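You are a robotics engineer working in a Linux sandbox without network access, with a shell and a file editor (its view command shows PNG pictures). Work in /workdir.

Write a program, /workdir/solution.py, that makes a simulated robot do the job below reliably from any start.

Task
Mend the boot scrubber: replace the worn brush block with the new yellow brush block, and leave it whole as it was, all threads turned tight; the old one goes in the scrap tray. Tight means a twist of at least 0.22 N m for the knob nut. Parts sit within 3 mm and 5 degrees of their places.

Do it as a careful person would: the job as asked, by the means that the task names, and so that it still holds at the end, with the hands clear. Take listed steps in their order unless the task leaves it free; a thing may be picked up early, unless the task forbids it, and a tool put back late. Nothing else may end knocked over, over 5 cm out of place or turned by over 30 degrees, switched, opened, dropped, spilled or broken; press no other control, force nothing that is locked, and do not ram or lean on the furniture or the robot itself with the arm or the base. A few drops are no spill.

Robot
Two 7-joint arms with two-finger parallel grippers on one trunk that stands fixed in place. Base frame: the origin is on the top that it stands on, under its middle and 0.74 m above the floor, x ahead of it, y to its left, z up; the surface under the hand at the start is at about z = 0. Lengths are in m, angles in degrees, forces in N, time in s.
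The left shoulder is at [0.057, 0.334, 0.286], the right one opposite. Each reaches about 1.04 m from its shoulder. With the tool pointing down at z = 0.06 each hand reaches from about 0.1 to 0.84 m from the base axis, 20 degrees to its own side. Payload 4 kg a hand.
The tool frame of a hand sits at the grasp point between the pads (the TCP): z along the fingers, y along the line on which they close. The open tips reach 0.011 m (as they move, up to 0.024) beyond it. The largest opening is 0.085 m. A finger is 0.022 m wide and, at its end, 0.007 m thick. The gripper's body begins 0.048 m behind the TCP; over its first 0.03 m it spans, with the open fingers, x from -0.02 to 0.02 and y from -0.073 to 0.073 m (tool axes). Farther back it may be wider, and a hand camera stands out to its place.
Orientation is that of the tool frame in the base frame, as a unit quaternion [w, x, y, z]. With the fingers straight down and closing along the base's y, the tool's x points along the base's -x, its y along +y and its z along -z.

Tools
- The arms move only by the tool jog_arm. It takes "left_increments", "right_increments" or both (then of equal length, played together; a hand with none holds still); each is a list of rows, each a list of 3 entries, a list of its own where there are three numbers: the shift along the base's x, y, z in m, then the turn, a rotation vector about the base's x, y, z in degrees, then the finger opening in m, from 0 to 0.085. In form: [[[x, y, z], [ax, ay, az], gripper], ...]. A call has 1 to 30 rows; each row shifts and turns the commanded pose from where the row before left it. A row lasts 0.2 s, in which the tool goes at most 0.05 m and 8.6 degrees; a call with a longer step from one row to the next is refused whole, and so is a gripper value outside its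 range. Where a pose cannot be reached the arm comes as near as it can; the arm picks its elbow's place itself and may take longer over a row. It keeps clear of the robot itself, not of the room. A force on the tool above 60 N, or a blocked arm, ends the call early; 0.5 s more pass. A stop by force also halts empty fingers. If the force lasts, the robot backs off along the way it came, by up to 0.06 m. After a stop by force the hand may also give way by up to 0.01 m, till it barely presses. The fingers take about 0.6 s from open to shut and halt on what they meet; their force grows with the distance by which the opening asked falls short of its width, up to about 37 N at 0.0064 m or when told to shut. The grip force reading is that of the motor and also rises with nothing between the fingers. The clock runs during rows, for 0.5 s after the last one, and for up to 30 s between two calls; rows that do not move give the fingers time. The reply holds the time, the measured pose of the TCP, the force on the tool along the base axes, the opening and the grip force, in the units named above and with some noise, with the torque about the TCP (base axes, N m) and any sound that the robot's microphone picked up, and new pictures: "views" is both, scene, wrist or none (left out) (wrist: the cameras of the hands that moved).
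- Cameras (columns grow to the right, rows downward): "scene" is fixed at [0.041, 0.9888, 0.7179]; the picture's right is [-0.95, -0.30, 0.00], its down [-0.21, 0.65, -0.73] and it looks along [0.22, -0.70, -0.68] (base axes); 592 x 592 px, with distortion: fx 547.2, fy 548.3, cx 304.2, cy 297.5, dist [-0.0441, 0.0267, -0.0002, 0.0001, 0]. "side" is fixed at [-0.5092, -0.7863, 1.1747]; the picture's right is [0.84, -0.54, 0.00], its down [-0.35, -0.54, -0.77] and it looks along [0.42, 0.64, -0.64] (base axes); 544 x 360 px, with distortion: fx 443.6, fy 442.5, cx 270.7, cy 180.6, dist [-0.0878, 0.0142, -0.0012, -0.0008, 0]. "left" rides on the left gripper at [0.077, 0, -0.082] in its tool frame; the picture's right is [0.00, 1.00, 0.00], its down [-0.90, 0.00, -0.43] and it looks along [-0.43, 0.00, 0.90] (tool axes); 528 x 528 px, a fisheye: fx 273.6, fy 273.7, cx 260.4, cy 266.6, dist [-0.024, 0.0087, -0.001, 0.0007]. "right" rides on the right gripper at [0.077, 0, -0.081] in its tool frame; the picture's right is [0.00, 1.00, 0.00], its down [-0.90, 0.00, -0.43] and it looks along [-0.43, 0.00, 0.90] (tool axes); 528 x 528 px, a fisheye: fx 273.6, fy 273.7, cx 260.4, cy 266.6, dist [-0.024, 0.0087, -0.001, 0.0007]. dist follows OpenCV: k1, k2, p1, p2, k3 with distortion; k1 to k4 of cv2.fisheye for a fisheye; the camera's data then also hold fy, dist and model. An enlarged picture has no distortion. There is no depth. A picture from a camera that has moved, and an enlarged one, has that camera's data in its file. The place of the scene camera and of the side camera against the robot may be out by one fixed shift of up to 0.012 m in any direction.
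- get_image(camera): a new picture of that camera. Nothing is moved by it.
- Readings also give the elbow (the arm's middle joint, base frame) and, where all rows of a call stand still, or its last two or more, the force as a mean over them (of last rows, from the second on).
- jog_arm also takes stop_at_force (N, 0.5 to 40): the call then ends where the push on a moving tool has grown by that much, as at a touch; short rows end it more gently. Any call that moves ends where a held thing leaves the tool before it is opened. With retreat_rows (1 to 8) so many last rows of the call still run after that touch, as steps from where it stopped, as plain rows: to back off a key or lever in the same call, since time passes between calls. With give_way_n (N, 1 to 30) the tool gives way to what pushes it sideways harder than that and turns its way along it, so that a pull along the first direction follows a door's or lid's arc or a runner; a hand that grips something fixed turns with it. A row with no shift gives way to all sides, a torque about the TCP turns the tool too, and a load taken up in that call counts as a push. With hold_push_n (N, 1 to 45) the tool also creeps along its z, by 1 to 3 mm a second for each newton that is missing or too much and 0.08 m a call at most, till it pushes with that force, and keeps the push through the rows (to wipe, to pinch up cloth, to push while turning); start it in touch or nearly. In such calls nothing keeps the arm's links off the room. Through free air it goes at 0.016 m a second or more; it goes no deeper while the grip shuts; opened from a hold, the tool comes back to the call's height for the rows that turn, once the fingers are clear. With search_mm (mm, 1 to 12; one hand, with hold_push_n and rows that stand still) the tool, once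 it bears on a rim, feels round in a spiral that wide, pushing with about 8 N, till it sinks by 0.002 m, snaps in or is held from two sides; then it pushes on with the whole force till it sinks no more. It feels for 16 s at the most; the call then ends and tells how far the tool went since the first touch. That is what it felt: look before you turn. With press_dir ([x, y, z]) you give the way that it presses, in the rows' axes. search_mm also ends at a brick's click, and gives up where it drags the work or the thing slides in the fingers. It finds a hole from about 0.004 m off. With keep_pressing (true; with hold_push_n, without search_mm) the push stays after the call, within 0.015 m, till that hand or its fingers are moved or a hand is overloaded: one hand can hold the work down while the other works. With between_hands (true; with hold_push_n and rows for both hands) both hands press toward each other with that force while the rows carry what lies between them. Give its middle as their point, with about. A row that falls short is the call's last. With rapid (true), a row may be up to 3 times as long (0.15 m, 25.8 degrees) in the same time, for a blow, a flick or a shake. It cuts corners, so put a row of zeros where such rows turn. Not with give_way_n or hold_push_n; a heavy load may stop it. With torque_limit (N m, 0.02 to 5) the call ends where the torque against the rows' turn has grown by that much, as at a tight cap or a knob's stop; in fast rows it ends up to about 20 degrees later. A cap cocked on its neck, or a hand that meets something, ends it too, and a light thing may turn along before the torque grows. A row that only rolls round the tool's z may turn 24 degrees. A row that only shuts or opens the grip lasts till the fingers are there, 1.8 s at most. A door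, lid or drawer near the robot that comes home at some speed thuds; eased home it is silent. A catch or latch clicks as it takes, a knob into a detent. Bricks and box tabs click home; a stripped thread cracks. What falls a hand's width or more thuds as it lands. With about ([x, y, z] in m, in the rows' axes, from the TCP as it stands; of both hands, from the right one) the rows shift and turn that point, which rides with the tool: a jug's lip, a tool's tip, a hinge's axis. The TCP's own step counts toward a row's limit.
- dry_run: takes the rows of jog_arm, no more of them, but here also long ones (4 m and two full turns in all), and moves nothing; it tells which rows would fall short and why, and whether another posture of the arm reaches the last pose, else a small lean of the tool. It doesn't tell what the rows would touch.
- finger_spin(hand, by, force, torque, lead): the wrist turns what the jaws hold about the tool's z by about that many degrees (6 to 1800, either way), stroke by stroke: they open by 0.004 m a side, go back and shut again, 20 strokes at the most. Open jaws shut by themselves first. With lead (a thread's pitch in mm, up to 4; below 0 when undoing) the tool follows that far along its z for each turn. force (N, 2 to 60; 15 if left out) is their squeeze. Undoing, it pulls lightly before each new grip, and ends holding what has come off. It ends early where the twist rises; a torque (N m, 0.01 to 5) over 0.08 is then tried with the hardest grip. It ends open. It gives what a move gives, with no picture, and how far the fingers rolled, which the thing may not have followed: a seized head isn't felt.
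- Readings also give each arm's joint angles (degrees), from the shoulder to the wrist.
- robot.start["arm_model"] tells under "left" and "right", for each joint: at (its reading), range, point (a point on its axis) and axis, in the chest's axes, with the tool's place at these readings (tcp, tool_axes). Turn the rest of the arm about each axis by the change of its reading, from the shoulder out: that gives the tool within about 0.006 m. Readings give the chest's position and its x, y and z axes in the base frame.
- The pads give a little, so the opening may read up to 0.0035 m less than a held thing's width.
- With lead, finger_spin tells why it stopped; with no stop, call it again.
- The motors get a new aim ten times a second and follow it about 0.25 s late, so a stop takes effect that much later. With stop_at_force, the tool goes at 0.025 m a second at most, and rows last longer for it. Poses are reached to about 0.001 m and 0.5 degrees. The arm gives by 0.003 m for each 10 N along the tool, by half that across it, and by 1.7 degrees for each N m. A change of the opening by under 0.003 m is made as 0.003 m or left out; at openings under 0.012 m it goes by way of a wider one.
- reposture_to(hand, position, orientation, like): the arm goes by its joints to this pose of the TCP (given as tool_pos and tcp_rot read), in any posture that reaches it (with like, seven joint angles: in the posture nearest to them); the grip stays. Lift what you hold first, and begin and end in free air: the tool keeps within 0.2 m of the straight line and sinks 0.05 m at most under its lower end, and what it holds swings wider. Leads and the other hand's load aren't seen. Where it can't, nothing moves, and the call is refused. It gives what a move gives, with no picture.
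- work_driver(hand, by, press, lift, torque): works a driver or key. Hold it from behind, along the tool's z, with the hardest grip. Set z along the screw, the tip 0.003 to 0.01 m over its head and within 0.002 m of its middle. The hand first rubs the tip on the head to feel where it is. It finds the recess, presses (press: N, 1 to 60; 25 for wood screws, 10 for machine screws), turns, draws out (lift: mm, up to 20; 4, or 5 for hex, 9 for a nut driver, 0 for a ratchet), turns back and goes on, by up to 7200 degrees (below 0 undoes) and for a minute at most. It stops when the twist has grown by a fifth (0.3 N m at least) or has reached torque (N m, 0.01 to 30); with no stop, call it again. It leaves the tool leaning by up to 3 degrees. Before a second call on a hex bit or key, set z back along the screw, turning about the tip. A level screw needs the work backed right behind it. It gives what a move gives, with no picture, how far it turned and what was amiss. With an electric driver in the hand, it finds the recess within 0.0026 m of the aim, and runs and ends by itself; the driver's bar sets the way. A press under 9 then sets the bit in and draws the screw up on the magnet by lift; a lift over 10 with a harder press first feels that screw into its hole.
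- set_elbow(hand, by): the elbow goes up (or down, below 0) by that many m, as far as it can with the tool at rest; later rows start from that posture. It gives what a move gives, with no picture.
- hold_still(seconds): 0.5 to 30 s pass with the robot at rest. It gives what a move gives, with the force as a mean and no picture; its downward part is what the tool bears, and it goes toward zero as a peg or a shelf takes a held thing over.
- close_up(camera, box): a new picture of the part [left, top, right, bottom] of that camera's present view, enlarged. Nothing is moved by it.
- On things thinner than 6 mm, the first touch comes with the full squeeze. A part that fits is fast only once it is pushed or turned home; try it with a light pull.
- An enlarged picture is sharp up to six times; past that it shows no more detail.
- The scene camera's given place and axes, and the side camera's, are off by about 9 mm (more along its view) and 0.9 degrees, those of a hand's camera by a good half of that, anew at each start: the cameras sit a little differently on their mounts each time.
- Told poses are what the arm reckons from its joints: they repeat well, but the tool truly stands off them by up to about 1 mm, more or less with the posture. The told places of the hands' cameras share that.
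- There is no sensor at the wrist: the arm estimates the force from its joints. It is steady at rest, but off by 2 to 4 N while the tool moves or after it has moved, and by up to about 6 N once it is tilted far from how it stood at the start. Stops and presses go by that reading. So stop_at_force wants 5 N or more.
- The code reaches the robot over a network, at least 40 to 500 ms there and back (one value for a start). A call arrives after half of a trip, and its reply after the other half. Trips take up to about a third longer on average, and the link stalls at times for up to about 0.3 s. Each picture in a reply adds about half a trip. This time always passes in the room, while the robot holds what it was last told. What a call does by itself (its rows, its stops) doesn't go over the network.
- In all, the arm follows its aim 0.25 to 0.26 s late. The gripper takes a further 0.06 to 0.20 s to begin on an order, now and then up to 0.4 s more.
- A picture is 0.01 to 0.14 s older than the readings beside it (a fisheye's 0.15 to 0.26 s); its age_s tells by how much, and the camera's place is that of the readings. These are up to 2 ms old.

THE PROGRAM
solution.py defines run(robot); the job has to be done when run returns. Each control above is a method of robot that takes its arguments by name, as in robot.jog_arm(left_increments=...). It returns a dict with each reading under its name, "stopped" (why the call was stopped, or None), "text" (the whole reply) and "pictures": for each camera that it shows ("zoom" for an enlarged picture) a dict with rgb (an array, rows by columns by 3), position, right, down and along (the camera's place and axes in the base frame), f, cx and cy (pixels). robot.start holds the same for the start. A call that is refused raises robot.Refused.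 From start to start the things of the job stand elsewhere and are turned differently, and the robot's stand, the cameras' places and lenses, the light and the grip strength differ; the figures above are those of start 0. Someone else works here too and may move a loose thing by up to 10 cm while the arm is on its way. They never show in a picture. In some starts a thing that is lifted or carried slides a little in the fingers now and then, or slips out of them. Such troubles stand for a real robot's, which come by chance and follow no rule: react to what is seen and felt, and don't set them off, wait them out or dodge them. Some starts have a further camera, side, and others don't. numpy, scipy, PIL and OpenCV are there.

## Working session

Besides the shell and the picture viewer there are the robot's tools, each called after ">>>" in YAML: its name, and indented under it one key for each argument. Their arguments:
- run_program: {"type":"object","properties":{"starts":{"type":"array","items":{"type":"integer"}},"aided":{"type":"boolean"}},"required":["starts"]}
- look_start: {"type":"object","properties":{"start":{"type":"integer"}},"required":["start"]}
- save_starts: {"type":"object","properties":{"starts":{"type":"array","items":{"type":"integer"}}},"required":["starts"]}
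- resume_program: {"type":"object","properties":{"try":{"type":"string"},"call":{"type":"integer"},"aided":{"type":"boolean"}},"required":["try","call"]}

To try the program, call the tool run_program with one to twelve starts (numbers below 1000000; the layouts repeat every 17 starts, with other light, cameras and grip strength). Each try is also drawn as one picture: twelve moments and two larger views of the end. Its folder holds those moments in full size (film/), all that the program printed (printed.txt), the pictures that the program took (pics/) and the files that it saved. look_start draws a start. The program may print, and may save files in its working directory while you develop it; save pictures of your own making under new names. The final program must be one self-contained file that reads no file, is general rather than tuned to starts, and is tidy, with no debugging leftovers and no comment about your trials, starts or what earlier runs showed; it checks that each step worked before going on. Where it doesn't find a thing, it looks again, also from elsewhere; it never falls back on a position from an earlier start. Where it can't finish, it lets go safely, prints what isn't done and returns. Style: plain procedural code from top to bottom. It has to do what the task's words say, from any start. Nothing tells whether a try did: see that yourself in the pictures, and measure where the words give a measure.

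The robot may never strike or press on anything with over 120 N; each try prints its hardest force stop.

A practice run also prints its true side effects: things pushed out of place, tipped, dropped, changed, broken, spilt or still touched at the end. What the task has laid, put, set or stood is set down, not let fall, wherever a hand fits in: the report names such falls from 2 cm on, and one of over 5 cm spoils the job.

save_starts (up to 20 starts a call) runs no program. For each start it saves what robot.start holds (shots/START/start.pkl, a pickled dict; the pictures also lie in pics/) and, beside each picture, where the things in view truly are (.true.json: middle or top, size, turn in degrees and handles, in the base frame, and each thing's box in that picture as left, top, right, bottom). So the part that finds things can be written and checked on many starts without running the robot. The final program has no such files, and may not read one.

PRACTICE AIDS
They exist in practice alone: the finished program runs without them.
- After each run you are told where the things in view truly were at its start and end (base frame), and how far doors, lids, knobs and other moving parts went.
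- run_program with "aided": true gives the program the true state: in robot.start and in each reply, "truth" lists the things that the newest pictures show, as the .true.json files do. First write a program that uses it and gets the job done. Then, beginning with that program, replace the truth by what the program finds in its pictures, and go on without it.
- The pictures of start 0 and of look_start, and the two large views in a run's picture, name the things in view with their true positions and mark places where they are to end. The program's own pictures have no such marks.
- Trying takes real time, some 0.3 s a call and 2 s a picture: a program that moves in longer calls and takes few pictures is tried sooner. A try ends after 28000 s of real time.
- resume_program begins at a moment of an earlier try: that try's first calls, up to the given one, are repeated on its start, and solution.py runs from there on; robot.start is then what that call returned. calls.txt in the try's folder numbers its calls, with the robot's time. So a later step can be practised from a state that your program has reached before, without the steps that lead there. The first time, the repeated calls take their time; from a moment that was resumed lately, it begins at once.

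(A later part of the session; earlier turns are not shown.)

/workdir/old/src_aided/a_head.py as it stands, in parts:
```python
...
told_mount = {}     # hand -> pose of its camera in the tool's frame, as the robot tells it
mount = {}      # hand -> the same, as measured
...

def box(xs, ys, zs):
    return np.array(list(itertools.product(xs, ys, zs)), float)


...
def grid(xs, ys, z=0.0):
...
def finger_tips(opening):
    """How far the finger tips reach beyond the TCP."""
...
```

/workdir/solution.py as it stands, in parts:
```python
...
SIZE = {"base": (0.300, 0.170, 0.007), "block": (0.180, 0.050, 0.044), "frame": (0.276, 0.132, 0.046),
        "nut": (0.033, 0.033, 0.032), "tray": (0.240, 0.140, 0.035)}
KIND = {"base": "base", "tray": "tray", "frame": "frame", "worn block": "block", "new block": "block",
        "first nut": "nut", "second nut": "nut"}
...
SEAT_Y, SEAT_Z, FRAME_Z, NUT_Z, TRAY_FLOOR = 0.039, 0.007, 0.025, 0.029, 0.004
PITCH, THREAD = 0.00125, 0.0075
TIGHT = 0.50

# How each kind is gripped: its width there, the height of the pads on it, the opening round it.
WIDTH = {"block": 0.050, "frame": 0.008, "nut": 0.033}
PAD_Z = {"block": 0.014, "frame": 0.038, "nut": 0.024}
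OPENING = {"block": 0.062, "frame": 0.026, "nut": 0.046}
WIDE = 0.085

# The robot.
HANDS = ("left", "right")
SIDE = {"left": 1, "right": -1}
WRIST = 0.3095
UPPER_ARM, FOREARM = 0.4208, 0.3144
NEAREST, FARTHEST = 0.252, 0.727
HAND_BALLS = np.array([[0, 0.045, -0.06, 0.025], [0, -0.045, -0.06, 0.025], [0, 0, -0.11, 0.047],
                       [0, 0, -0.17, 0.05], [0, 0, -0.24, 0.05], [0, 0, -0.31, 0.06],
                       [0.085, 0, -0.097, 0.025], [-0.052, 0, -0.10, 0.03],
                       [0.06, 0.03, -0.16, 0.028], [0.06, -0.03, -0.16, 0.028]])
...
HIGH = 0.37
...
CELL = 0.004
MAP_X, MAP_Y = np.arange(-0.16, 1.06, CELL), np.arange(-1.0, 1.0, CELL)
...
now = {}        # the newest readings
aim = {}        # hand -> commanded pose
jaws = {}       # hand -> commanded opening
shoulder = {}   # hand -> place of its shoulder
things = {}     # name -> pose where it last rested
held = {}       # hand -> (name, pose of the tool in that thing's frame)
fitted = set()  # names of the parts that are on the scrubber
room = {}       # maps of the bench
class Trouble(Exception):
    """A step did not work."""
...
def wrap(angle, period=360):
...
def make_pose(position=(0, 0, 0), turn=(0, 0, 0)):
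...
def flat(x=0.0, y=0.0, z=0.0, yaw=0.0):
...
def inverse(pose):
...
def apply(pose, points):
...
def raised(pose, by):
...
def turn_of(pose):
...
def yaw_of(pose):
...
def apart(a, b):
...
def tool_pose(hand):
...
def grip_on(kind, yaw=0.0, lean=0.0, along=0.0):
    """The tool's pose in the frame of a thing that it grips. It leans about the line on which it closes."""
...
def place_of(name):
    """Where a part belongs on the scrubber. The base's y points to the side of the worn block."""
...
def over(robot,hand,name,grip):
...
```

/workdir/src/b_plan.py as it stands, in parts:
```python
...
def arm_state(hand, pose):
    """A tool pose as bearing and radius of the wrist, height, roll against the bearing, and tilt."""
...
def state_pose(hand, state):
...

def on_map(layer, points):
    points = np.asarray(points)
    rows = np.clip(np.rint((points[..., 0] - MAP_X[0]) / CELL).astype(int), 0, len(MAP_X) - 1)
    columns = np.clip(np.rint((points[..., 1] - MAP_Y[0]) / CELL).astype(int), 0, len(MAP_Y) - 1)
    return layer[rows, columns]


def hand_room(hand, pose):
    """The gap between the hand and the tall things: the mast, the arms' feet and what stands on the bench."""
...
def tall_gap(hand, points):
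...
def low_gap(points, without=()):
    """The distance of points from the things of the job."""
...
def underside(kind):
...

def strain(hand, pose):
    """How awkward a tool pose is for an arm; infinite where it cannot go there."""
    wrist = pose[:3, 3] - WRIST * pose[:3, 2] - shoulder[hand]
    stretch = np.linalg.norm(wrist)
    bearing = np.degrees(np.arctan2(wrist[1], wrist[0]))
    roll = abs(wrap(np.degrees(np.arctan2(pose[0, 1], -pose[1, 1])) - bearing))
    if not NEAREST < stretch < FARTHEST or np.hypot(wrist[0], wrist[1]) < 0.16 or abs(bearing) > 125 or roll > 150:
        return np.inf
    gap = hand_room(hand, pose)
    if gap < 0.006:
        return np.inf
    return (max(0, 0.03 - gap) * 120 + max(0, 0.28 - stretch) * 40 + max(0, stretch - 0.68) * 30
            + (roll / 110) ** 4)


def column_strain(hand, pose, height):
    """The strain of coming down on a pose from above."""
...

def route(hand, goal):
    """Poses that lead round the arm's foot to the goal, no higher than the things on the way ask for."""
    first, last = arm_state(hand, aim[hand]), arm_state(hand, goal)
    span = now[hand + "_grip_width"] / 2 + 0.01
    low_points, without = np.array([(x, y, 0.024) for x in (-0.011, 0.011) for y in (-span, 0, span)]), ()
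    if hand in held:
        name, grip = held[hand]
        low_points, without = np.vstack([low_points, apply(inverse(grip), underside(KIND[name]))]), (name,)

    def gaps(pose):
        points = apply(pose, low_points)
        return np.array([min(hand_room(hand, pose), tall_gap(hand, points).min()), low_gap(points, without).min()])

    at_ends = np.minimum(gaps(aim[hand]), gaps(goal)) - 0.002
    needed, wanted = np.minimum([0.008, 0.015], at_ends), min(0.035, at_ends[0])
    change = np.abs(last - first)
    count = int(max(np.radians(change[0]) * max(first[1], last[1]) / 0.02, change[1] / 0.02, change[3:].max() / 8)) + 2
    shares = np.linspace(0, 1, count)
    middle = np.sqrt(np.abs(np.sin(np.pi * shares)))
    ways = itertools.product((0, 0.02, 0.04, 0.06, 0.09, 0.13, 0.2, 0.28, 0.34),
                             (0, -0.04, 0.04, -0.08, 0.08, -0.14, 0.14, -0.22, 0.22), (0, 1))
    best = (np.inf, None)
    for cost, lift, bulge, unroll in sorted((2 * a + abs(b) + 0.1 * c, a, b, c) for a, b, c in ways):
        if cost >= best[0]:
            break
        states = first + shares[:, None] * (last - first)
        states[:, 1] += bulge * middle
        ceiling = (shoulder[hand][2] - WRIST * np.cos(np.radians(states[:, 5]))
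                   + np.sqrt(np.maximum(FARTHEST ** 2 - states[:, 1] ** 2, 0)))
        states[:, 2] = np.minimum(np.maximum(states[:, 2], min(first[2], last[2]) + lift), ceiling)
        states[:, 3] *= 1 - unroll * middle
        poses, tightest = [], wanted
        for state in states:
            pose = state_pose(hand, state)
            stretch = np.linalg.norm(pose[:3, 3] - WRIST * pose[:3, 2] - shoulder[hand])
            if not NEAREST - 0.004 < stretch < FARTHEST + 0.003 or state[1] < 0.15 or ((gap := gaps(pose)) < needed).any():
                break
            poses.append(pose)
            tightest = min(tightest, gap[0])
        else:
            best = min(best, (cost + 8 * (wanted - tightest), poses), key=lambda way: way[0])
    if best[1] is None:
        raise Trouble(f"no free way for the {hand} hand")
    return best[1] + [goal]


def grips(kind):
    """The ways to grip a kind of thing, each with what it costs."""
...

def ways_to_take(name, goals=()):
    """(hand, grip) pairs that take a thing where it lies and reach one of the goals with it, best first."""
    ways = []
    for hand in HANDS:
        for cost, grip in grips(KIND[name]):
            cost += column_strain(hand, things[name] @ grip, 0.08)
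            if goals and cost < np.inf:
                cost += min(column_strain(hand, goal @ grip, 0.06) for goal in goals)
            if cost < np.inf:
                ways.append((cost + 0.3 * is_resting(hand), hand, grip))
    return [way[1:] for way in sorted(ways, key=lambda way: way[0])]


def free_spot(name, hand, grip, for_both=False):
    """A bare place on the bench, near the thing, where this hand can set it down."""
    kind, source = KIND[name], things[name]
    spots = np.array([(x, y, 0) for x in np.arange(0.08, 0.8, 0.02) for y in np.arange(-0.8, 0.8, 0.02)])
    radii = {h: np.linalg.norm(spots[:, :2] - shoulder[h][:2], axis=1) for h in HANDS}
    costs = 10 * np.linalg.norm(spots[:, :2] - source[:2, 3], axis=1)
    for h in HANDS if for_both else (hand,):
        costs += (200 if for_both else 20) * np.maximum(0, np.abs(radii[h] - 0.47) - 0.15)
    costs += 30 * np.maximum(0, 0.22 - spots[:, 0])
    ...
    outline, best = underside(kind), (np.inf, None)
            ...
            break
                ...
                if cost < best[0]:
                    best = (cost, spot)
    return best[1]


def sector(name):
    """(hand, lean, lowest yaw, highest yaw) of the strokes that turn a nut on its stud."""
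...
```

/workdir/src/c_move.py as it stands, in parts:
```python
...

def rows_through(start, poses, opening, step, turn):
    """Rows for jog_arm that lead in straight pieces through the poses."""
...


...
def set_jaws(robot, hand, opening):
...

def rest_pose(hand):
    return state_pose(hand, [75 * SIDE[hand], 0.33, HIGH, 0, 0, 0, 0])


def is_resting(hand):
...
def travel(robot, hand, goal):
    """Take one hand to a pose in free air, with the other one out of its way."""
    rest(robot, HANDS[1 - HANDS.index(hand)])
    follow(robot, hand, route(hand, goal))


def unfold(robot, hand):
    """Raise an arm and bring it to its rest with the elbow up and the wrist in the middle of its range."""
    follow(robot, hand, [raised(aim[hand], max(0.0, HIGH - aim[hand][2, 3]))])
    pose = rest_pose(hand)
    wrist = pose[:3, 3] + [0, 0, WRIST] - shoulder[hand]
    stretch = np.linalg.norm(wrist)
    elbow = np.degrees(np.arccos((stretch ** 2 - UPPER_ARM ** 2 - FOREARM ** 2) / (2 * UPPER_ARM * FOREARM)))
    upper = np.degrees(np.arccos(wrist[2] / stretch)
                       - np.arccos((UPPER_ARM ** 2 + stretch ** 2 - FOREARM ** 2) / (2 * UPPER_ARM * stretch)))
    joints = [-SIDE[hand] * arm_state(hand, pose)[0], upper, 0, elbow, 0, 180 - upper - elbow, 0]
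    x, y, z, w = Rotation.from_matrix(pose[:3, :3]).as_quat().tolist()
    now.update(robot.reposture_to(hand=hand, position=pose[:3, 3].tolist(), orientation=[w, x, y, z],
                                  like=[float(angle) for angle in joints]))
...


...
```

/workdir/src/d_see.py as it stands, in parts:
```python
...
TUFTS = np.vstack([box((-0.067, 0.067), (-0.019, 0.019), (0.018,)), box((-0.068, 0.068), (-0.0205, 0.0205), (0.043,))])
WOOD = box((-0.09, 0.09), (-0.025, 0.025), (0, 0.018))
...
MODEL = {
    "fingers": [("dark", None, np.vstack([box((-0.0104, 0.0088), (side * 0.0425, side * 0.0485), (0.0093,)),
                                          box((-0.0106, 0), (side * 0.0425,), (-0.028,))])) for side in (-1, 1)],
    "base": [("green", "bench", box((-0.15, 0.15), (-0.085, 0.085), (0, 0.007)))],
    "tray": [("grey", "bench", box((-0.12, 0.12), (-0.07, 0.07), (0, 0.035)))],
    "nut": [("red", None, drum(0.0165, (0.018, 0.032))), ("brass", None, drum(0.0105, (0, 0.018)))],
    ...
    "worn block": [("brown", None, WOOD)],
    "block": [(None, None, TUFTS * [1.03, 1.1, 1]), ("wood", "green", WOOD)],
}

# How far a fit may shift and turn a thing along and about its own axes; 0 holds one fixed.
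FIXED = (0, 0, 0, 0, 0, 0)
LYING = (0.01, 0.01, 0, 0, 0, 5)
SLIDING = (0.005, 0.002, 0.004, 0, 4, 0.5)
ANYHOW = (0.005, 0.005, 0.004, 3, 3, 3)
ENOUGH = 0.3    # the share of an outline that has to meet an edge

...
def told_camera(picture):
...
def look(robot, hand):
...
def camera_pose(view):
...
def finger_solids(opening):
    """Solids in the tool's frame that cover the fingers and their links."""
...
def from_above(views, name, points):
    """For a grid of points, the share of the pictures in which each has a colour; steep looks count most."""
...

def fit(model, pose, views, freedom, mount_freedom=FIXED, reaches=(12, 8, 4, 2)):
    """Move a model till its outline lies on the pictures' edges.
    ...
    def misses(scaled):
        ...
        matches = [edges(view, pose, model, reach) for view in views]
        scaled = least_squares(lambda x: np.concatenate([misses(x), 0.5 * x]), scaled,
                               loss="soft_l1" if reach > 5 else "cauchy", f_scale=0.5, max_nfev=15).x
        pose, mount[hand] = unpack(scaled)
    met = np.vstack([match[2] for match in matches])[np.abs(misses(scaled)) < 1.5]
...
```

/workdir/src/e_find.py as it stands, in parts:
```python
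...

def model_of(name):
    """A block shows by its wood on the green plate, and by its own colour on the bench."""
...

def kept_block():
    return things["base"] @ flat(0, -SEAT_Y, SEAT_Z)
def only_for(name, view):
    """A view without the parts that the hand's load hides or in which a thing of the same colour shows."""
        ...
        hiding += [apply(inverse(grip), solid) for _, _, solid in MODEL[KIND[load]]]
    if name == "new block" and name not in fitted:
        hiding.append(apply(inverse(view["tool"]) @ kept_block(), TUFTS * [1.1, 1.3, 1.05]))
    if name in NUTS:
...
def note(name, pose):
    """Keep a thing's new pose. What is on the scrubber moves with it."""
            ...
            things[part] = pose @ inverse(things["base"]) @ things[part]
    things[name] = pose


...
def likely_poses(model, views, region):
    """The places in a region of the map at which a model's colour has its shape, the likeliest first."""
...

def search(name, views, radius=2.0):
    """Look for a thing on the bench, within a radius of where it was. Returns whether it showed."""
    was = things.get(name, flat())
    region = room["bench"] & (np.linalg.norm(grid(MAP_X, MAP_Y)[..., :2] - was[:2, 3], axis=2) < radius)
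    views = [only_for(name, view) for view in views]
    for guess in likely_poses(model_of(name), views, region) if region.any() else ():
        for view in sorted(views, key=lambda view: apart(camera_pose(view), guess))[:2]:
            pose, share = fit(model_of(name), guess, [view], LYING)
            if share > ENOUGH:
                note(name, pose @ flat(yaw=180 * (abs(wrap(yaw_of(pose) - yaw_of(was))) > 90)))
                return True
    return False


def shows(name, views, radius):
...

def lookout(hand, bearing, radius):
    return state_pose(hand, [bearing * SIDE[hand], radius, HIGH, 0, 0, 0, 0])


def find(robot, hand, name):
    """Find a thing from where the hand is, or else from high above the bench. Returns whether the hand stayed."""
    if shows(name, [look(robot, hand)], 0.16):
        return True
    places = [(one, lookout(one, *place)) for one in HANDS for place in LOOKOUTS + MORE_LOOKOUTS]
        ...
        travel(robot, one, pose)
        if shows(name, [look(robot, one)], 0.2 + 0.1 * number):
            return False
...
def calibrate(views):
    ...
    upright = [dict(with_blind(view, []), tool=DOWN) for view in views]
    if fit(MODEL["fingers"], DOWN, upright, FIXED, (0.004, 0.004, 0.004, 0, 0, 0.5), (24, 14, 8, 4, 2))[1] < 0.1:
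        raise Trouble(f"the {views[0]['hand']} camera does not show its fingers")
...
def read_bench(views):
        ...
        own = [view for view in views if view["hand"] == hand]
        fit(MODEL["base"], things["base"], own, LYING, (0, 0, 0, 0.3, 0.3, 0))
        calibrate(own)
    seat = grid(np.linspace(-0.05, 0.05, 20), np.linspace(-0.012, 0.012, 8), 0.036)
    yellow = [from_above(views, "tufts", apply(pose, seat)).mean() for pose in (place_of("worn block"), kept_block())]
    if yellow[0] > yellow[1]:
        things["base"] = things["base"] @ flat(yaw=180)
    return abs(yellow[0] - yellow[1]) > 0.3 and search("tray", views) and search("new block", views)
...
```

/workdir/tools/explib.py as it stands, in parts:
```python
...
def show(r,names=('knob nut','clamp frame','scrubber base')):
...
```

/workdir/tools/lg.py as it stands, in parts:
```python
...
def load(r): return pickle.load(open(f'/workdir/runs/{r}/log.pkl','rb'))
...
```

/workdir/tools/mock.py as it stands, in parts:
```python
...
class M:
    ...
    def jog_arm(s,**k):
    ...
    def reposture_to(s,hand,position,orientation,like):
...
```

View /workdir/view/a.png

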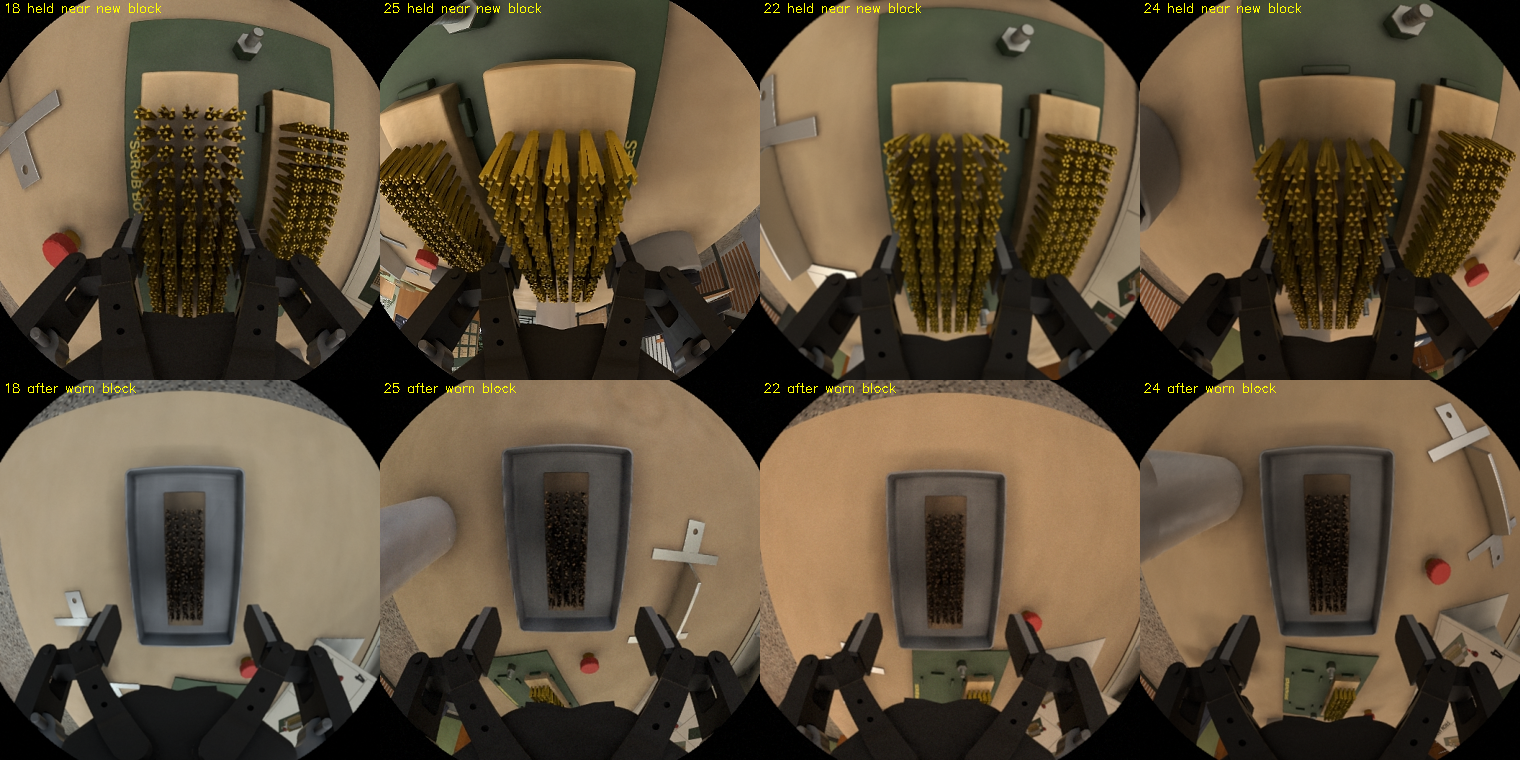

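```bash
cd /workdir && cat > tools/ed.py <<'E'
def sub(p,old,new):
    p='/workdir/src/'+p; s=open(p).read(); assert s.count(old)==1,(p,s.count(old),old[:60]); open(p,'w').write(s.replace(old,new))
def func(p,name,new):
    "replace (or delete) a top-level function"
    import re
    p='/workdir/src/'+p; s=open(p).read()
    m=re.search(r'^def %s\(.*?\n\n\n(?=\S|\Z)'%name,s,re.S|re.M); assert m,name
    open(p,'w').write(s[:m.start()]+(new.strip('\n')+'\n\n\n' if new else '')+s[m.end():])
E
for f in src/[a-e]_*.py; do python3 - "$f" <<'E'
import sys; s=open(sys.argv[1]).read().rstrip('\n')+'\n\n\n'; open(sys.argv[1],'w').write(s)
E
done
python3 - <<'E'
exec(open('/workdir/tools/ed.py').read())
A,B,C,D,F='a_head.py','b_plan.py','c_move.py','d_see.py','e_find.py'
sub(A,'''PITCH, THREAD = 0.00125, 0.0075
TIGHT = 0.50
''','''LEAD, THREAD = 0.00125 / 360, 0.0072    # a nut's travel for each degree, and from the thread's start to its seat
TIGHT = 0.55    # N m; well over what is asked, since the arm only estimates the twist
''')
sub(A,'''WIDE = 0.085
''','''WIDE = 0.085

# The heights over its place at which each kind is clear of the scrubber, and at which it meets its guides.
HOVER = {"block": 0.06, "frame": 0.048, "nut": 0.036}
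MOUTH = {"block": 0.007, "frame": 0.016, "nut": 0.005}
ATTEMPTS = 6
''')
sub(A,'LOOKOUTS = [(75, 0.40), (22, 0.42), (-20, 0.56), (-64, 0.40)]','LOOKOUTS = [(70, 0.41), (22, 0.42), (-20, 0.56), (-64, 0.41)]')
sub(A,'''def box(xs''','''def differ(a, b, distance, angle):
    return apart(a, b) > distance or abs(yaw_of(inverse(a) @ b)) > angle


def level(pose, z):
    return flat(*pose[:2, 3], z, yaw_of(pose))


def box(xs''')
sub(B,'''def on_map(''','''def arm_shape(hand, pose):
    """The wrist's distance from the shoulder, and the upper arm's lean, with the elbow up."""
    wrist = pose[:3, 3] - WRIST * pose[:3, 2] - shoulder[hand]
    stretch = np.linalg.norm(wrist)
    cosine = (UPPER_ARM ** 2 + stretch ** 2 - FOREARM ** 2) / (2 * UPPER_ARM * stretch)
    return stretch, np.degrees(np.arccos(wrist[2] / stretch) - np.arccos(min(cosine, 1)))


def on_map(''')
func(B,'strain','''
def strain(hand, pose):
    """How awkward a tool pose is for an arm; infinite where it cannot go there."""
    stretch, upper = arm_shape(hand, pose)
    if not NEAREST < stretch < FARTHEST or upper < 5:   # An upright upper arm may flip over.
        return np.inf
    bearing, radius, _, roll = arm_state(hand, pose)[:4]
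    if radius < 0.16 or abs(bearing) > 125 or abs(roll) > 150.5:
        return np.inf
    gap, centres = hand_room(hand, pose), apply(pose, HAND_BALLS[:, :3])
    if gap < 0.006 or (np.minimum(centres[:, 2], low_gap(centres)) < HAND_BALLS[:, 3]).any():
        return np.inf
    return (max(0, 0.03 - gap) * 120 + max(0, 0.28 - stretch) * 40 + max(0, stretch - 0.68) * 30
            + max(0, 12 - upper) / 6 + (roll / 110) ** 4)
''')
sub(B,'''def route(hand''','''def overhead(hand, pose):
    """The pose straight above another from which the hand's camera sees the most."""
    return min((raised(pose, height) for height in (0.14, 0.11, 0.08, 0.06)),
               key=lambda above: (strain(hand, above) - 30 * above[2, 3], above[2, 3]))


def route(hand''')
func(B,'route','''
def route(hand, goal):
    """Poses that lead round the arm's foot to the goal, no higher than the things on the way ask for."""
    first, last = arm_state(hand, aim[hand]), arm_state(hand, goal)
    span = max(jaws[hand], now[hand + "_grip_width"]) / 2 + 0.01
    low_points, without = box((-0.011, 0.011), (-span, 0, span), (0.024,)), ()
    if hand in held:
        name, grip = held[hand]
        low_points, without = np.vstack([low_points, apply(inverse(grip), underside(KIND[name]))]), (name,)

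    def room_at(pose):
        return min(hand_room(hand, pose), tall_gap(hand, apply(pose, low_points)).min())

    at_ends = min(room_at(aim[hand]), room_at(goal)) - 0.002
    needed, wanted = min(0.008, at_ends), min(0.035, at_ends)
    least_upper = min(11, arm_shape(hand, aim[hand])[1], arm_shape(hand, goal)[1]) - 1
    change = np.abs(last - first)
    count = int(max(np.radians(change[0]) * max(first[1], last[1]) / 0.02, change[1] / 0.02, change[2] / 0.028,
                    change[3:].max() / 8)) + 2
    shares = np.linspace(0, 1, count)
    middle = np.sqrt(np.abs(np.sin(np.pi * shares)))
    ways = itertools.product((0, 0.015, 0.03, 0.045, 0.06, 0.09, 0.13, 0.2, 0.28, 0.34),
                             (0, -0.04, 0.04, -0.08, 0.08, -0.14, 0.14, -0.22, 0.22), (0, 1))
    best = (np.inf, None)
    for cost, lift, bulge, unroll in sorted((2 * a + abs(b) + 0.1 * c, a, b, c) for a, b, c in ways):
        if cost >= best[0]:
            break
        states = first + shares[:, None] * (last - first)
        states[:, 1] += bulge * middle
        ceiling = (shoulder[hand][2] - WRIST * np.cos(np.radians(states[:, 5]))
                   + np.sqrt(np.maximum(FARTHEST ** 2 - states[:, 1] ** 2, 0)))
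        states[:, 2] = np.minimum(np.maximum(states[:, 2], min(first[2], last[2]) + lift), ceiling)
        states[:, 3] *= 1 - unroll * middle
        poses, tightest = [], wanted
        for state in states:
            pose = state_pose(hand, state)
            stretch, upper = arm_shape(hand, pose)
            if not NEAREST - 0.004 < stretch < FARTHEST + 0.003 or state[1] < 0.15 or upper < least_upper:
                break
            tightest = min(tightest, room_at(pose))
            if tightest < needed or low_gap(apply(pose, low_points), without).min() < 0.013:
                break
            poses.append(pose)
        else:
            best = min(best, (cost + 8 * (wanted - tightest), poses), key=lambda way: way[0])
    if best[1] is None:
        raise Trouble(f"the {hand} hand has no free way")
    return best[1] + [goal]
''')
func(B,'ways_to_take','''
def way_to_take(name, goals=()):
    """The hand and the grip that best take a thing where it lies, if possible such that they reach one of the goals."""
    kind, best = KIND[name], (np.inf, None)
    fingers = np.vstack(finger_solids(OPENING[kind]))
    for (cost, grip), hand in itertools.product(sorted(grips(kind), key=lambda way: way[0]), HANDS):
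        pose = things[name] @ grip
        if name not in fitted:
            cost += 500 * max(0, 0.008 - low_gap(apply(pose, fingers), (name,)).min())
        if cost < best[0]:
            cost += column_strain(hand, pose, 0.08) + 0.3 * is_resting(hand)
        if goals and cost < best[0]:
            cost += min(50, *(column_strain(hand, goal @ grip, HOVER[kind]) for goal in goals))
        if cost < best[0]:
            best = (cost, (hand, grip))
    if best[1] is None:
        raise Trouble(f"no hand can take the {name}")
    return best[1]
''')
sub(B,'''                    best = (cost, spot)
    return best[1]''','''                    best = (cost, spot)
    if best[1] is None:
        raise Trouble(f"there is no room for the {name}")
    return best[1]''')
func(C,'rows_through','''
def steps_through(start, poses, step, turn):
    """Shifts and turns, rounded as the robot rounds them, that lead through the poses; and where each one ends."""
    steps = []
    for pose in poses:
        size = max(np.linalg.norm(pose[:3, 3] - start[:3, 3]) / step, np.linalg.norm(turn_of(pose @ inverse(start))) / turn)
        for left in range(int(np.ceil(size - 0.02)), 0, -1):
            shift = np.round((pose[:3, 3] - start[:3, 3]) / left, 4)
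            spin = np.round(turn_of(pose @ inverse(start)) / left, 1)
            start = make_pose(start[:3, 3] + shift, turn_of(make_pose(turn=spin) @ start))
            steps.append((shift.tolist(), spin.tolist(), start))
    return steps


def has_hold(hand, name):
    return abs(now[hand + "_grip_width"] - WIDTH[KIND[name]] + 0.001) < 0.0042
''')
func(C,'follow','''
def follow(robot, hand, poses, step=0.03, turn=8.2, **limits):
    """Move through the poses. Returns whether it got to the end; only a move with limits may stop short."""
    steps = steps_through(aim[hand], poses, step, turn)
    for first in range(0, len(steps), 30):
        part = steps[first:first + 30]
        rows = [[shift, spin, float(jaws[hand])] for shift, spin, _ in part]
        now.update(robot.jog_arm(**{hand + "_increments": rows}, **limits))
        fell_short = "short by" in now["text"]
        aim[hand] = tool_pose(hand) if now["stopped"] or fell_short else part[-1][2]
        if hand in held and not has_hold(hand, held[hand][0]):
            raise Trouble(f"the {held[hand][0]} has slipped")
        if fell_short or now["stopped"] and not limits:
            raise Trouble(f"the {hand} hand stopped: {now['stopped'] or 'out of reach'}")
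        if now["stopped"]:
            return False
    return True
''')
func(C,'rest_pose','''
def lookout(hand, bearing, radius):
    return state_pose(hand, [bearing * SIDE[hand], radius, HIGH, 0, 0, 0, 0])


def rest_pose(hand):
    return lookout(hand, *LOOKOUTS[0])
''')
func(F,'lookout','')
func(C,'rest','''
def go(robot, hand, goal):
    """Rise, go round to a pose, and bring the aim, which stops leave unsure, nearer to what is measured."""
    poses = route(hand, goal)
    follow(robot, hand, poses[:1], step=0.02)
    follow(robot, hand, poses[1:])
    error = inverse(aim[hand]) @ tool_pose(hand)
    share = 0.4 if np.linalg.norm(error[:3, 3]) < 0.0025 else 1
    aim[hand] = aim[hand] @ make_pose(share * error[:3, 3], share * turn_of(error))


def rest(robot, hand):
    if not is_resting(hand):
        go(robot, hand, rest_pose(hand))
''')
sub(C,'''    follow(robot, hand, route(hand, goal))''','''    go(robot, hand, goal)''')
func(C,'unfold','''
def unfold(robot, hand):
    """Bring a raised arm to its rest with the elbow up and the wrist in the middle of its range."""
    pose = rest_pose(hand)
    stretch, upper = arm_shape(hand, pose)
    elbow = np.degrees(np.arccos((stretch ** 2 - UPPER_ARM ** 2 - FOREARM ** 2) / (2 * UPPER_ARM * FOREARM)))
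    joints = [-SIDE[hand] * arm_state(hand, pose)[0], upper, 0, elbow, 0, 180 - upper - elbow, 0]
    x, y, z, w = Rotation.from_matrix(pose[:3, :3]).as_quat().tolist()
    now.update(robot.reposture_to(hand=hand, position=pose[:3, 3].tolist(), orientation=[w, x, y, z],
                                  like=[float(angle) for angle in joints]))
    aim[hand] = tool_pose(hand) if now["stopped"] else pose
''')
func(C,'lower','''
def feel(robot, hand, rise, step=0.003, force=9):
    """Go straight up or down till something holds the hand back. Returns whether it went the whole way."""
    end = raised(aim[hand], rise)
    while True:
        before = tool_pose(hand)[2, 3]
        if follow(robot, hand, [end], step=step, stop_at_force=force):
            return True
        aim[hand] = raised(end, aim[hand][2, 3] - end[2, 3])
        if abs(aim[hand][2, 3] - before) < 0.0015:  # The arm's own friction stops it at times, but not twice in one place.
            return False
''')
# fit with a quadratic prior
sub(D,'''        scaled = least_squares(lambda x: np.concatenate([misses(x), 0.5 * x]), scaled,
                               loss="soft_l1" if reach > 5 else "cauchy", f_scale=0.5, max_nfev=15).x
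''','''        pull = 0.15 * np.sqrt(sum(len(match[0]) for match in matches) + 1)
        scaled = least_squares(lambda x: np.concatenate([softened(misses(x), reach / 4), pull * x]), scaled,
                               max_nfev=15).x
''')
sub(D,'''def fit(model''','''def softened(errors, scale):
    return np.sign(errors) * scale * np.sqrt(np.log1p((errors / scale) ** 2))


def fit(model''')
sub(D,'''LYING = (0.01, 0.01, 0, 0, 0, 5)
SLIDING = (0.005, 0.002, 0.004, 0, 4, 0.5)
ANYHOW = (0.005, 0.005, 0.004, 3, 3, 3)
''','''LYING = (0.04, 0.04, 0.001, 0, 0, 20)
SLIDING = (0.01, 0.004, 0.004, 0, 5, 1)
''')
sub(D,'''    "block": [(None, None, TUFTS * [1.03, 1.1, 1]), ("wood", "green", WOOD)],
}
''','''    "block": [(None, None, TUFTS * [1.03, 1.1, 1]), ("wood", "green", WOOD)],
}
KEPT = flat(0, -SEAT_Y, SEAT_Z)     # the block that stays, in the frame of the scrubber's base
MODEL["open base"] = [(inside, outside, apply(KEPT, solid)) for inside, outside, solid in MODEL["block"]] + MODEL["base"]
''')
func(F,'model_of','''
def models_of(name):
    """The models by which a thing may show. A block's wood shows well, but only on the green plate."""
    keys = {"base": ("base", "open base"), "block": ("block", name)}.get(KIND[name], (KIND[name],))
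    return [MODEL[key] for key in keys]
''')
func(F,'kept_block','')
sub(F,'''    if name == "new block" and name not in fitted:
        hiding.append(apply(inverse(view["tool"]) @ kept_block(), ''','''    if name == "new block":
        hiding.append(apply(inverse(view["tool"]) @ things["base"] @ KEPT, ''')
sub(F,'''    things[name] = pose
''','''    things[name] = flat(*pose[:3, 3]) if name in NUTS else pose
''')
func(F,'track','''
def track(name, view, guess=None):
    """Measure a thing that lies about where it was, or is guessed to be. Returns whether it showed there."""
    guess = things[name] if guess is None else guess
    view = only_for(name, view)
    for model in models_of(name):
        pose, share = fit(model, guess, [view], LYING)
        if share > ENOUGH:
            note(name, level(pose, guess[2, 3]))
            return True
    return False
''')
func(F,'search','''
def search(name, views, radius=2.0):
    """Look for a thing on the bench, within a radius of where it was. Returns whether it showed."""
    was = things.get(name, flat())
    near = np.linalg.norm(grid(MAP_X, MAP_Y)[..., :2] - was[:2, 3], axis=2) < radius
    region = near & room["bench"] & (room["to tall"] >= min(CELL, room["to tall"].max()))
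    model = MODEL.get(name) or MODEL[KIND[name]]
    for guess in likely_poses(model, [only_for(name, view) for view in views], region) if region.any() else ():
        guess = guess @ flat(yaw=180 * differ(guess, was, np.inf, 90))
        if any(track(name, view, guess) for view in sorted(views, key=lambda view: apart(camera_pose(view), guess))[:2]):
            fitted.discard(name)
            return True
    return False
''')
func(F,'shows','''
def shows(name, view, radius):
    """Whether a thing shows where it was, or within a radius of there."""
    if name in fitted and not shows("base", view, radius):
        return False
    return track(name, view) or search(name, [view], radius)


def see_load(view):
    """Measure how a hand's load sits in the fingers, in which it may have slid. Returns whether it showed."""
    name, grip = held[view["hand"]]
    kind, view = KIND[name], only_for(name, view)
    pads = flat(z=finger_tips(WIDTH[kind]) - 0.01)
    slides = itertools.product((0, -0.007, 0.007, -0.014, 0.014), (0, 0.007), (0, -8, 8, -20, 20))
    pose, share = None, 0
    for x, z, pitch in slides:
        guess = view["tool"] @ pads @ make_pose((x, 0, z), (0, pitch, 0)) @ inverse(grip @ pads)
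        found = fit(MODEL[kind], guess, [view], SLIDING)
        if found[1] > share + 0.03:
            pose, share = found
        if share > 0.58:
            break
    if share > 0.4:
        held[view["hand"]] = (name, inverse(pose) @ view["tool"])
    return share > 0.4
''')
sub(F,'shows(name, [look(robot, hand)], 0.16)','shows(name, look(robot, hand), 0.16)')
sub(F,'shows(name, [look(robot, one)], 0.2','shows(name, look(robot, one), 0.2')
sub(F,'''    yellow = [from_above(views, "tufts", apply(pose, seat)).mean() for pose in (place_of("worn block"), kept_block())]
''','''    yellow = [from_above(views, "tufts", apply(pose, seat)).mean()
              for pose in (place_of("worn block"), things["base"] @ KEPT)]
''')
sub(F,'(0.004, 0.004, 0.004, 0, 0, 0.5)','(0.025, 0.025, 0.025, 0, 0, 3)')
sub(F,'(0, 0, 0, 0.3, 0.3, 0)','(0, 0, 0, 2, 2, 0)')
E
cat > src/f_job.py <<'E'
# ---------------------------------------------------------------- taking and putting

def come_over(robot, hand, name, pose):
    """Go to a pose above a thing, and see that the thing is still as it was planned for."""
    planned = things[name]
    travel(robot, hand, pose)
    if not find(robot, hand, name) or differ(planned, things[name], 0.015, 8):
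        raise Trouble(f"the {name} is not where it was")


def reach_round(robot, hand, name, grip):
    """Bring the open fingers round a thing, with a look from high up and one from close by."""
    kind = KIND[name]
    jaws[hand] = WIDE
    come_over(robot, hand, name, overhead(hand, things[name] @ grip))
    jaws[hand], seen, clear = OPENING[kind], things[name], SIZE[kind][2] - PAD_Z[kind] + 0.018
    follow(robot, hand, [raised(seen @ grip, clear + 0.006)])
    if not track(name, look(robot, hand)) or differ(seen, things[name], 0.007, 4):
        raise Trouble(f"the {name} has moved")
    follow(robot, hand, [raised(things[name] @ grip, clear)])
    feel(robot, hand, -clear, step=0.004)
    if tool_pose(hand)[2, 3] - (things[name] @ grip)[2, 3] > 0.005:
        raise Trouble(f"the fingers do not get round the {name}")


def shut_on(robot, hand, name):
    set_jaws(robot, hand, 0)
    if not has_hold(hand, name):
        raise Trouble(f"the fingers have no hold of the {name}")


def lift(robot, hand, name):
    """Lift what the fingers have shut on clear of its guides."""
    pose = things[name]
    if name in NUTS:
        pose = flat(*pose[:3, 3], yaw_of(tool_pose(hand)))
    held[hand] = (name, inverse(pose) @ tool_pose(hand))
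    if not feel(robot, hand, 0.022, step=0.005, force=14):
        feel(robot, hand, -0.022)
        del held[hand]
        raise Trouble(f"the {name} is caught")
    fitted.discard(name)


def take(robot, name, goals=()):
    """Take a thing up. Returns the hand that holds it."""
    hand, grip = way_to_take(name, goals)
    reach_round(robot, hand, name, grip)
    shut_on(robot, hand, name)
    lift(robot, hand, name)
    return hand


def touch_down(robot, hand, z):
    """Lower the load till it bears. Returns how far above a height its underside then is."""
    def height():
        return (tool_pose(hand) @ inverse(held[hand][1]))[2, 3] - z

    feel(robot, hand, -height() - 0.014, step=0.0025)
    return height()


def release(robot, hand, z):
    """Open the fingers round the load, which rests at a height, go up and see where it lies."""
    name, grip = held.pop(hand)
    note(name, level(tool_pose(hand) @ inverse(grip), z))
    set_jaws(robot, hand, OPENING[KIND[name]])
    above = overhead(hand, aim[hand])
    follow(robot, hand, [raised(aim[hand], 0.055)], step=0.012)
    jaws[hand] = WIDE
    follow(robot, hand, [above])
    find(robot, hand, name)


def set_aside(robot, hand, for_both=False):
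    """Set the load down level on a bare part of the bench."""
    name, grip = held[hand]
    spot = free_spot(name, hand, grip, for_both)
    travel(robot, hand, raised(spot @ grip, 0.025))
    if KIND[name] != "block" and see_load(look(robot, hand)) and strain(hand, spot @ held[hand][1]) < np.inf:
        follow(robot, hand, [raised(spot @ held[hand][1], 0.02)], step=0.005)
    touch_down(robot, hand, 0)
    release(robot, hand, 0)


def bring(robot, name, onto, places):
    """Carry a thing over one of some places, given in another's frame; by way of the bench if one grip will not do.

    Returns the hand and the place.
    """
    hand = take(robot, name, [things[onto] @ place for place in places])
    poses = [things[onto] @ place @ held[hand][1] for place in places]
    strains = [column_strain(hand, pose, HOVER[KIND[name]]) for pose in poses]
    if min(strains) == np.inf:
        set_aside(robot, hand, for_both=True)
        raise Trouble(f"the {name} needs another grip")
    best = int(np.argmin(strains))
    come_over(robot, hand, onto, raised(poses[best], HOVER[KIND[name]]))
    return hand, places[best]


def steer(robot, hand, place):
    """Bring the load down to just over its guides, measuring it and the scrubber in the same pictures."""
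    name = held[hand][0]
    for height in (0.024, 0.015, 0.009, 0.004):
        view = look(robot, hand)
        if not (track("base", view) & see_load(view)) and height < 0.01:
            raise Trouble(f"the {name} does not show clearly over the scrubber")
        if strain(hand, things["base"] @ place @ held[hand][1]) == np.inf:
            raise Trouble(f"the {name} sits askew in the fingers")
        target = raised(things["base"] @ place @ held[hand][1], MOUTH[KIND[name]] + height)
        follow(robot, hand, [target @ inverse(view["tool"]) @ aim[hand]], step=0.004, turn=3)


def fit_on(robot, name):
    """Put a part in its place on the scrubber; a nut on the start of its thread."""
    kind = KIND[name]
    own = inverse(things["base"]) @ raised(place_of(name), THREAD * (kind == "nut"))
    turns = range(0, 360, {"block": 180, "frame": 360, "nut": 30}[kind])
    hand, place = bring(robot, name, "base", [own @ flat(yaw=turn) for turn in turns])
    for _ in range(3):
        steer(robot, hand, place)
        if touch_down(robot, hand, place[2, 3]) < min(0.006, MOUTH[kind] * 0.55):
            break
        feel(robot, hand, 0.03, step=0.005, force=14)
    else:
        raise Trouble(f"the {name} does not go into its place")
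    fitted.add(name)
    release(robot, hand, place[2, 3])
    if differ(things[name], things["base"] @ place, 0.003, 360 if kind == "nut" else 3):
        raise Trouble(f"the {name} does not sit in its place")


# ---------------------------------------------------------------- turning nuts

def stroke_yaw(sweep):
    hand, _, low, high = sweep
    return wrap(yaw_of(aim[hand]) - (low + high) / 2) + (low + high) / 2


def swing(robot, name, sweep, to, turn=20, push=0.0, **limits):
    """Turn the hand about a nut to a yaw; if it grips the nut, it follows the thread. Returns how far it turned."""
    hand, lean = sweep[:2]
    yaw, lead, turn = stroke_yaw(sweep), LEAD * (jaws[hand] == 0), min(turn, 8) if lean else turn
    angles = np.linspace(0, to - yaw, int(np.ceil(abs(to - yaw) / turn)) + 1)
    follow(robot, hand, [raised(things[name], lead * angle - push) @ grip_on("nut", yaw + angle, lean) for angle in angles],
           turn=turn + 0.1, **limits)
    turned = stroke_yaw(sweep) - yaw
    things[name] = level(things[name], np.clip(things[name][2, 3] + lead * turned, NUT_Z, NUT_Z + THREAD))
    return abs(turned)


def reach_nut(robot, name):
    """Bring open fingers round a nut on its stud. Returns the sweep in which they will turn it."""
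    sweep = hand, lean, low, high = sector(name)
    reach_round(robot, hand, name, grip_on("nut", (low + high) / 2, lean))
    if apart(things[name], place_of(name)) > 0.005:
        fitted.discard(name)
        raise Trouble(f"the {name} is not on its stud")
    return sweep


def regrip(robot, name, sweep, yaw):
    """Open the fingers, centre them on the nut anew, and grip it at a yaw."""
    hand = sweep[0]
    if jaws[hand] == 0:
        set_jaws(robot, hand, OPENING["nut"])
    if not track(name, look(robot, hand)):
        raise Trouble(f"the {name} is not between the fingers")
    swing(robot, name, sweep, yaw)
    shut_on(robot, hand, name)


def leave_nut(robot, hand):
    set_jaws(robot, hand, OPENING["nut"])
    follow(robot, hand, [raised(aim[hand], 0.04)], step=0.012)


def comes_off(robot, hand):
    """Try a gripped nut with a light pull."""
    before, height = aim[hand], tool_pose(hand)[2, 3]
    follow(robot, hand, [raised(before, 0.004)], step=0.002)
    rise = tool_pose(hand)[2, 3] - height
    follow(robot, hand, [before], step=0.002)
    return rise > 0.0026


def unscrew(robot, name):
    """Undo a nut and lift it off its stud. Returns the hand that holds it."""
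    sweep = hand, _, low, high = reach_nut(robot, name)
    for _ in range(int(2 * THREAD / LEAD / (high - low))):
        regrip(robot, name, sweep, low)
        swing(robot, name, sweep, high, torque_limit=0.9)
        if things[name][2, 3] > NUT_Z + THREAD - 0.0001 and comes_off(robot, hand):
            lift(robot, hand, name)
            return hand
    raise Trouble(f"the {name} does not come off")


def run_down(robot, name, sweep):
    """Turn a nut down till it is a good half turn short of the frame, and see that its thread has taken."""
    hand, _, low, high = sweep
    for _ in range(int(2 * THREAD / LEAD / (high - low))):
        left = (things[name][2, 3] - NUT_Z) / LEAD - 220
        if left < 10:
            break
        regrip(robot, name, sweep, high)
        swing(robot, name, sweep, max(low, high - left), push=0.0025 * (left > 1400), torque_limit=0.5)
    if jaws[hand] == 0 and comes_off(robot, hand):
        things[name] = level(things[name], NUT_Z + THREAD)
        raise Trouble(f"the thread of the {name} has not taken")


def turn_tight(robot, name, sweep):
    """Turn a nut slowly till the twist rises, then in small steps till it stays high."""
    hand, _, low, high = sweep
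    turned = 0
    while turned < 1080:
        regrip(robot, name, sweep, high)
        turned += swing(robot, name, sweep, low, turn=5, torque_limit=0.35)
        twists = []
        while len(twists) < 12 and stroke_yaw(sweep) > low:
            turned += swing(robot, name, sweep, stroke_yaw(sweep) - 3)
            twists.append(now[hand + "_torque"][2])
            if sum(twists[-3:]) >= 3 * TIGHT:
                return
    raise Trouble(f"the {name} does not get tight")


# ---------------------------------------------------------------- the job

def take_off(robot, name):
    set_aside(robot, unscrew(robot, name) if name in NUTS and name in fitted else take(robot, name))


def scrap(robot, name):
    hand, _ = bring(robot, name, "tray", [flat(z=TRAY_FLOOR, yaw=turn) for turn in (0, 180)])
    if touch_down(robot, hand, TRAY_FLOOR) > 0.022:
        raise Trouble(f"the {name} does not reach the tray's floor")
    release(robot, hand, TRAY_FLOOR)
    corners = apply(inverse(things["tray"]) @ things[name], WOOD)
    if (np.abs(corners[:, :2]) > np.array(SIZE["tray"][:2]) / 2).any():
        raise Trouble(f"the {name} is not in the tray")


def screw_on(robot, name):
    """Screw a nut on loosely. One that is tight while the other is far off would lever the frame up."""
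    if name not in fitted or apart(things[name], place_of(name)) > 0.003:
        fit_on(robot, name)
    sweep = hand, _, low, high = reach_nut(robot, name)
    run_down(robot, name, sweep)
    if fitted.issuperset(NUTS):
        turn_tight(robot, name, sweep)
        regrip(robot, name, sweep, max(low, min(stroke_yaw(sweep), high - 70)))
        swing(robot, name, sweep, min(high, stroke_yaw(sweep) + 70), turn=8)
    leave_nut(robot, hand)


def tighten(robot, name):
    sweep = reach_nut(robot, name)
    turn_tight(robot, name, sweep)
    leave_nut(robot, sweep[0])


def let_go(robot, hand):
    """Empty a hand safely: set its load down on the bench, or open it where it is; then raise it."""
    if hand in held:
        set_jaws(robot, hand, 0)
        if now[hand + "_grip_width"] > 0.003:
            fitted.discard(held[hand][0])
            feel(robot, hand, 0.02, step=0.005, force=14)
            set_aside(robot, hand)
        else:
            name, grip = held.pop(hand)
            if name not in fitted:
                note(name, level(tool_pose(hand) @ inverse(grip), 0))
    if jaws[hand] == 0:
        set_jaws(robot, hand, min(WIDE, now[hand + "_grip_width"] + 0.013))
    follow(robot, hand, [raised(aim[hand], max(0.0, 0.09 - aim[hand][2, 3]))], step=0.012)


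def stand_back(robot):
    for hand in HANDS:
        let_go(robot, hand)
    for hand in HANDS:
        if not is_resting(hand):
            rest(robot, hand)
            unfold(robot, hand)


JOB = [("take off the", take_off, "first nut"), ("take off the", take_off, "second nut"),
       ("take off the", take_off, "frame"), ("scrap the", scrap, "worn block"),
       ("fit the", fit_on, "new block"), ("fit the", fit_on, "frame"),
       ("screw on the", screw_on, "second nut"), ("screw on the", screw_on, "first nut"),
       ("tighten the", tighten, "second nut"), ("tighten the", tighten, "first nut"),
       ("check the", tighten, "second nut")]


def attempt(robot, step, *details):
    """Do a step, starting it afresh with empty hands where it goes wrong. Returns whether it worked."""
    for number in range(ATTEMPTS):
        try:
            if number:
                stand_back(robot)
            step(robot, *details)
            return True
        except (Trouble, robot.Refused) as trouble:
            print(f"At {now['time_s']:.0f} s: {trouble}.")
    return False


def run(robot):
    now.update(robot.start)
    room["to tall"] = np.zeros((len(MAP_X), len(MAP_Y)))
    for hand in HANDS:
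        aim[hand], jaws[hand] = tool_pose(hand), WIDE
        shoulder[hand] = np.array([*now["arm_model"][hand]["point"][0][:2], 0]) + now["chest position"]
        told_mount[hand] = mount[hand] = inverse(tool_pose(hand)) @ told_camera(now["pictures"][hand])
    for hand in HANDS:
        follow(robot, hand, [raised(aim[hand], max(0.0, HIGH - aim[hand][2, 3]))])
        unfold(robot, hand)
    left = list(JOB)
    if attempt(robot, survey):
        while left and attempt(robot, *left[0][1:]):
            left.pop(0)
    attempt(robot, stand_back)
    print("Not done: " + "; ".join(f"{words} {name}" for words, _, name in left) if left else "The scrubber is mended.")


E
cat > tools/mk.sh <<'E'
cd /workdir/src; cat [a-w]_*.py $([ "$1" = final ] || echo z_dev.py) | python3 -c "import sys;print(sys.stdin.read().rstrip())" > ../solution.py; cd ..; python3 -m pyflakes solution.py 2>/dev/null | head; python3 -c "import solution"; wc -l solution.py
E
bash tools/mk.sh
python3 - <<'E'
import pickle
s=pickle.load(open('/workdir/shots/3/start.pkl','rb')); print(list(s), {k:list(v) for k,v in s['pictures'].items()})
E
```

```text
1266 solution.py
['stopped', 'text', 'time_s', 'left_tool_pos', 'left_tcp_rot', 'left_contact_force', 'left_torque', 'left_grip_width', 'left_grip_force', 'left_joint angles', 'left_elbow', 'right_tool_pos', 'right_tcp_rot', 'right_contact_force', 'right_torque', 'right_grip_width', 'right_grip_force', 'right_joint angles', 'right_elbow', 'chest position', 'chest axes', 'pictures', 'arm_model'] {'scene': ['position', 'right', 'down', 'along', 'f', 'cx', 'cy', 'fy', 'dist', 'model', 'age_s', 'rgb'], 'right': ['position', 'right', 'down', 'along', 'f', 'cx', 'cy', 'fy', 'dist', 'model', 'age_s', 'rgb'], 'left': ['position', 'right', 'down', 'along', 'f', 'cx',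 'cy', 'fy', 'dist', 'model', 'age_s', 'rgb'], 'side': ['position', 'right', 'down', 'along', 'f', 'cx', 'cy', 'fy', 'dist', 'model', 'age_s', 'rgb']}
```

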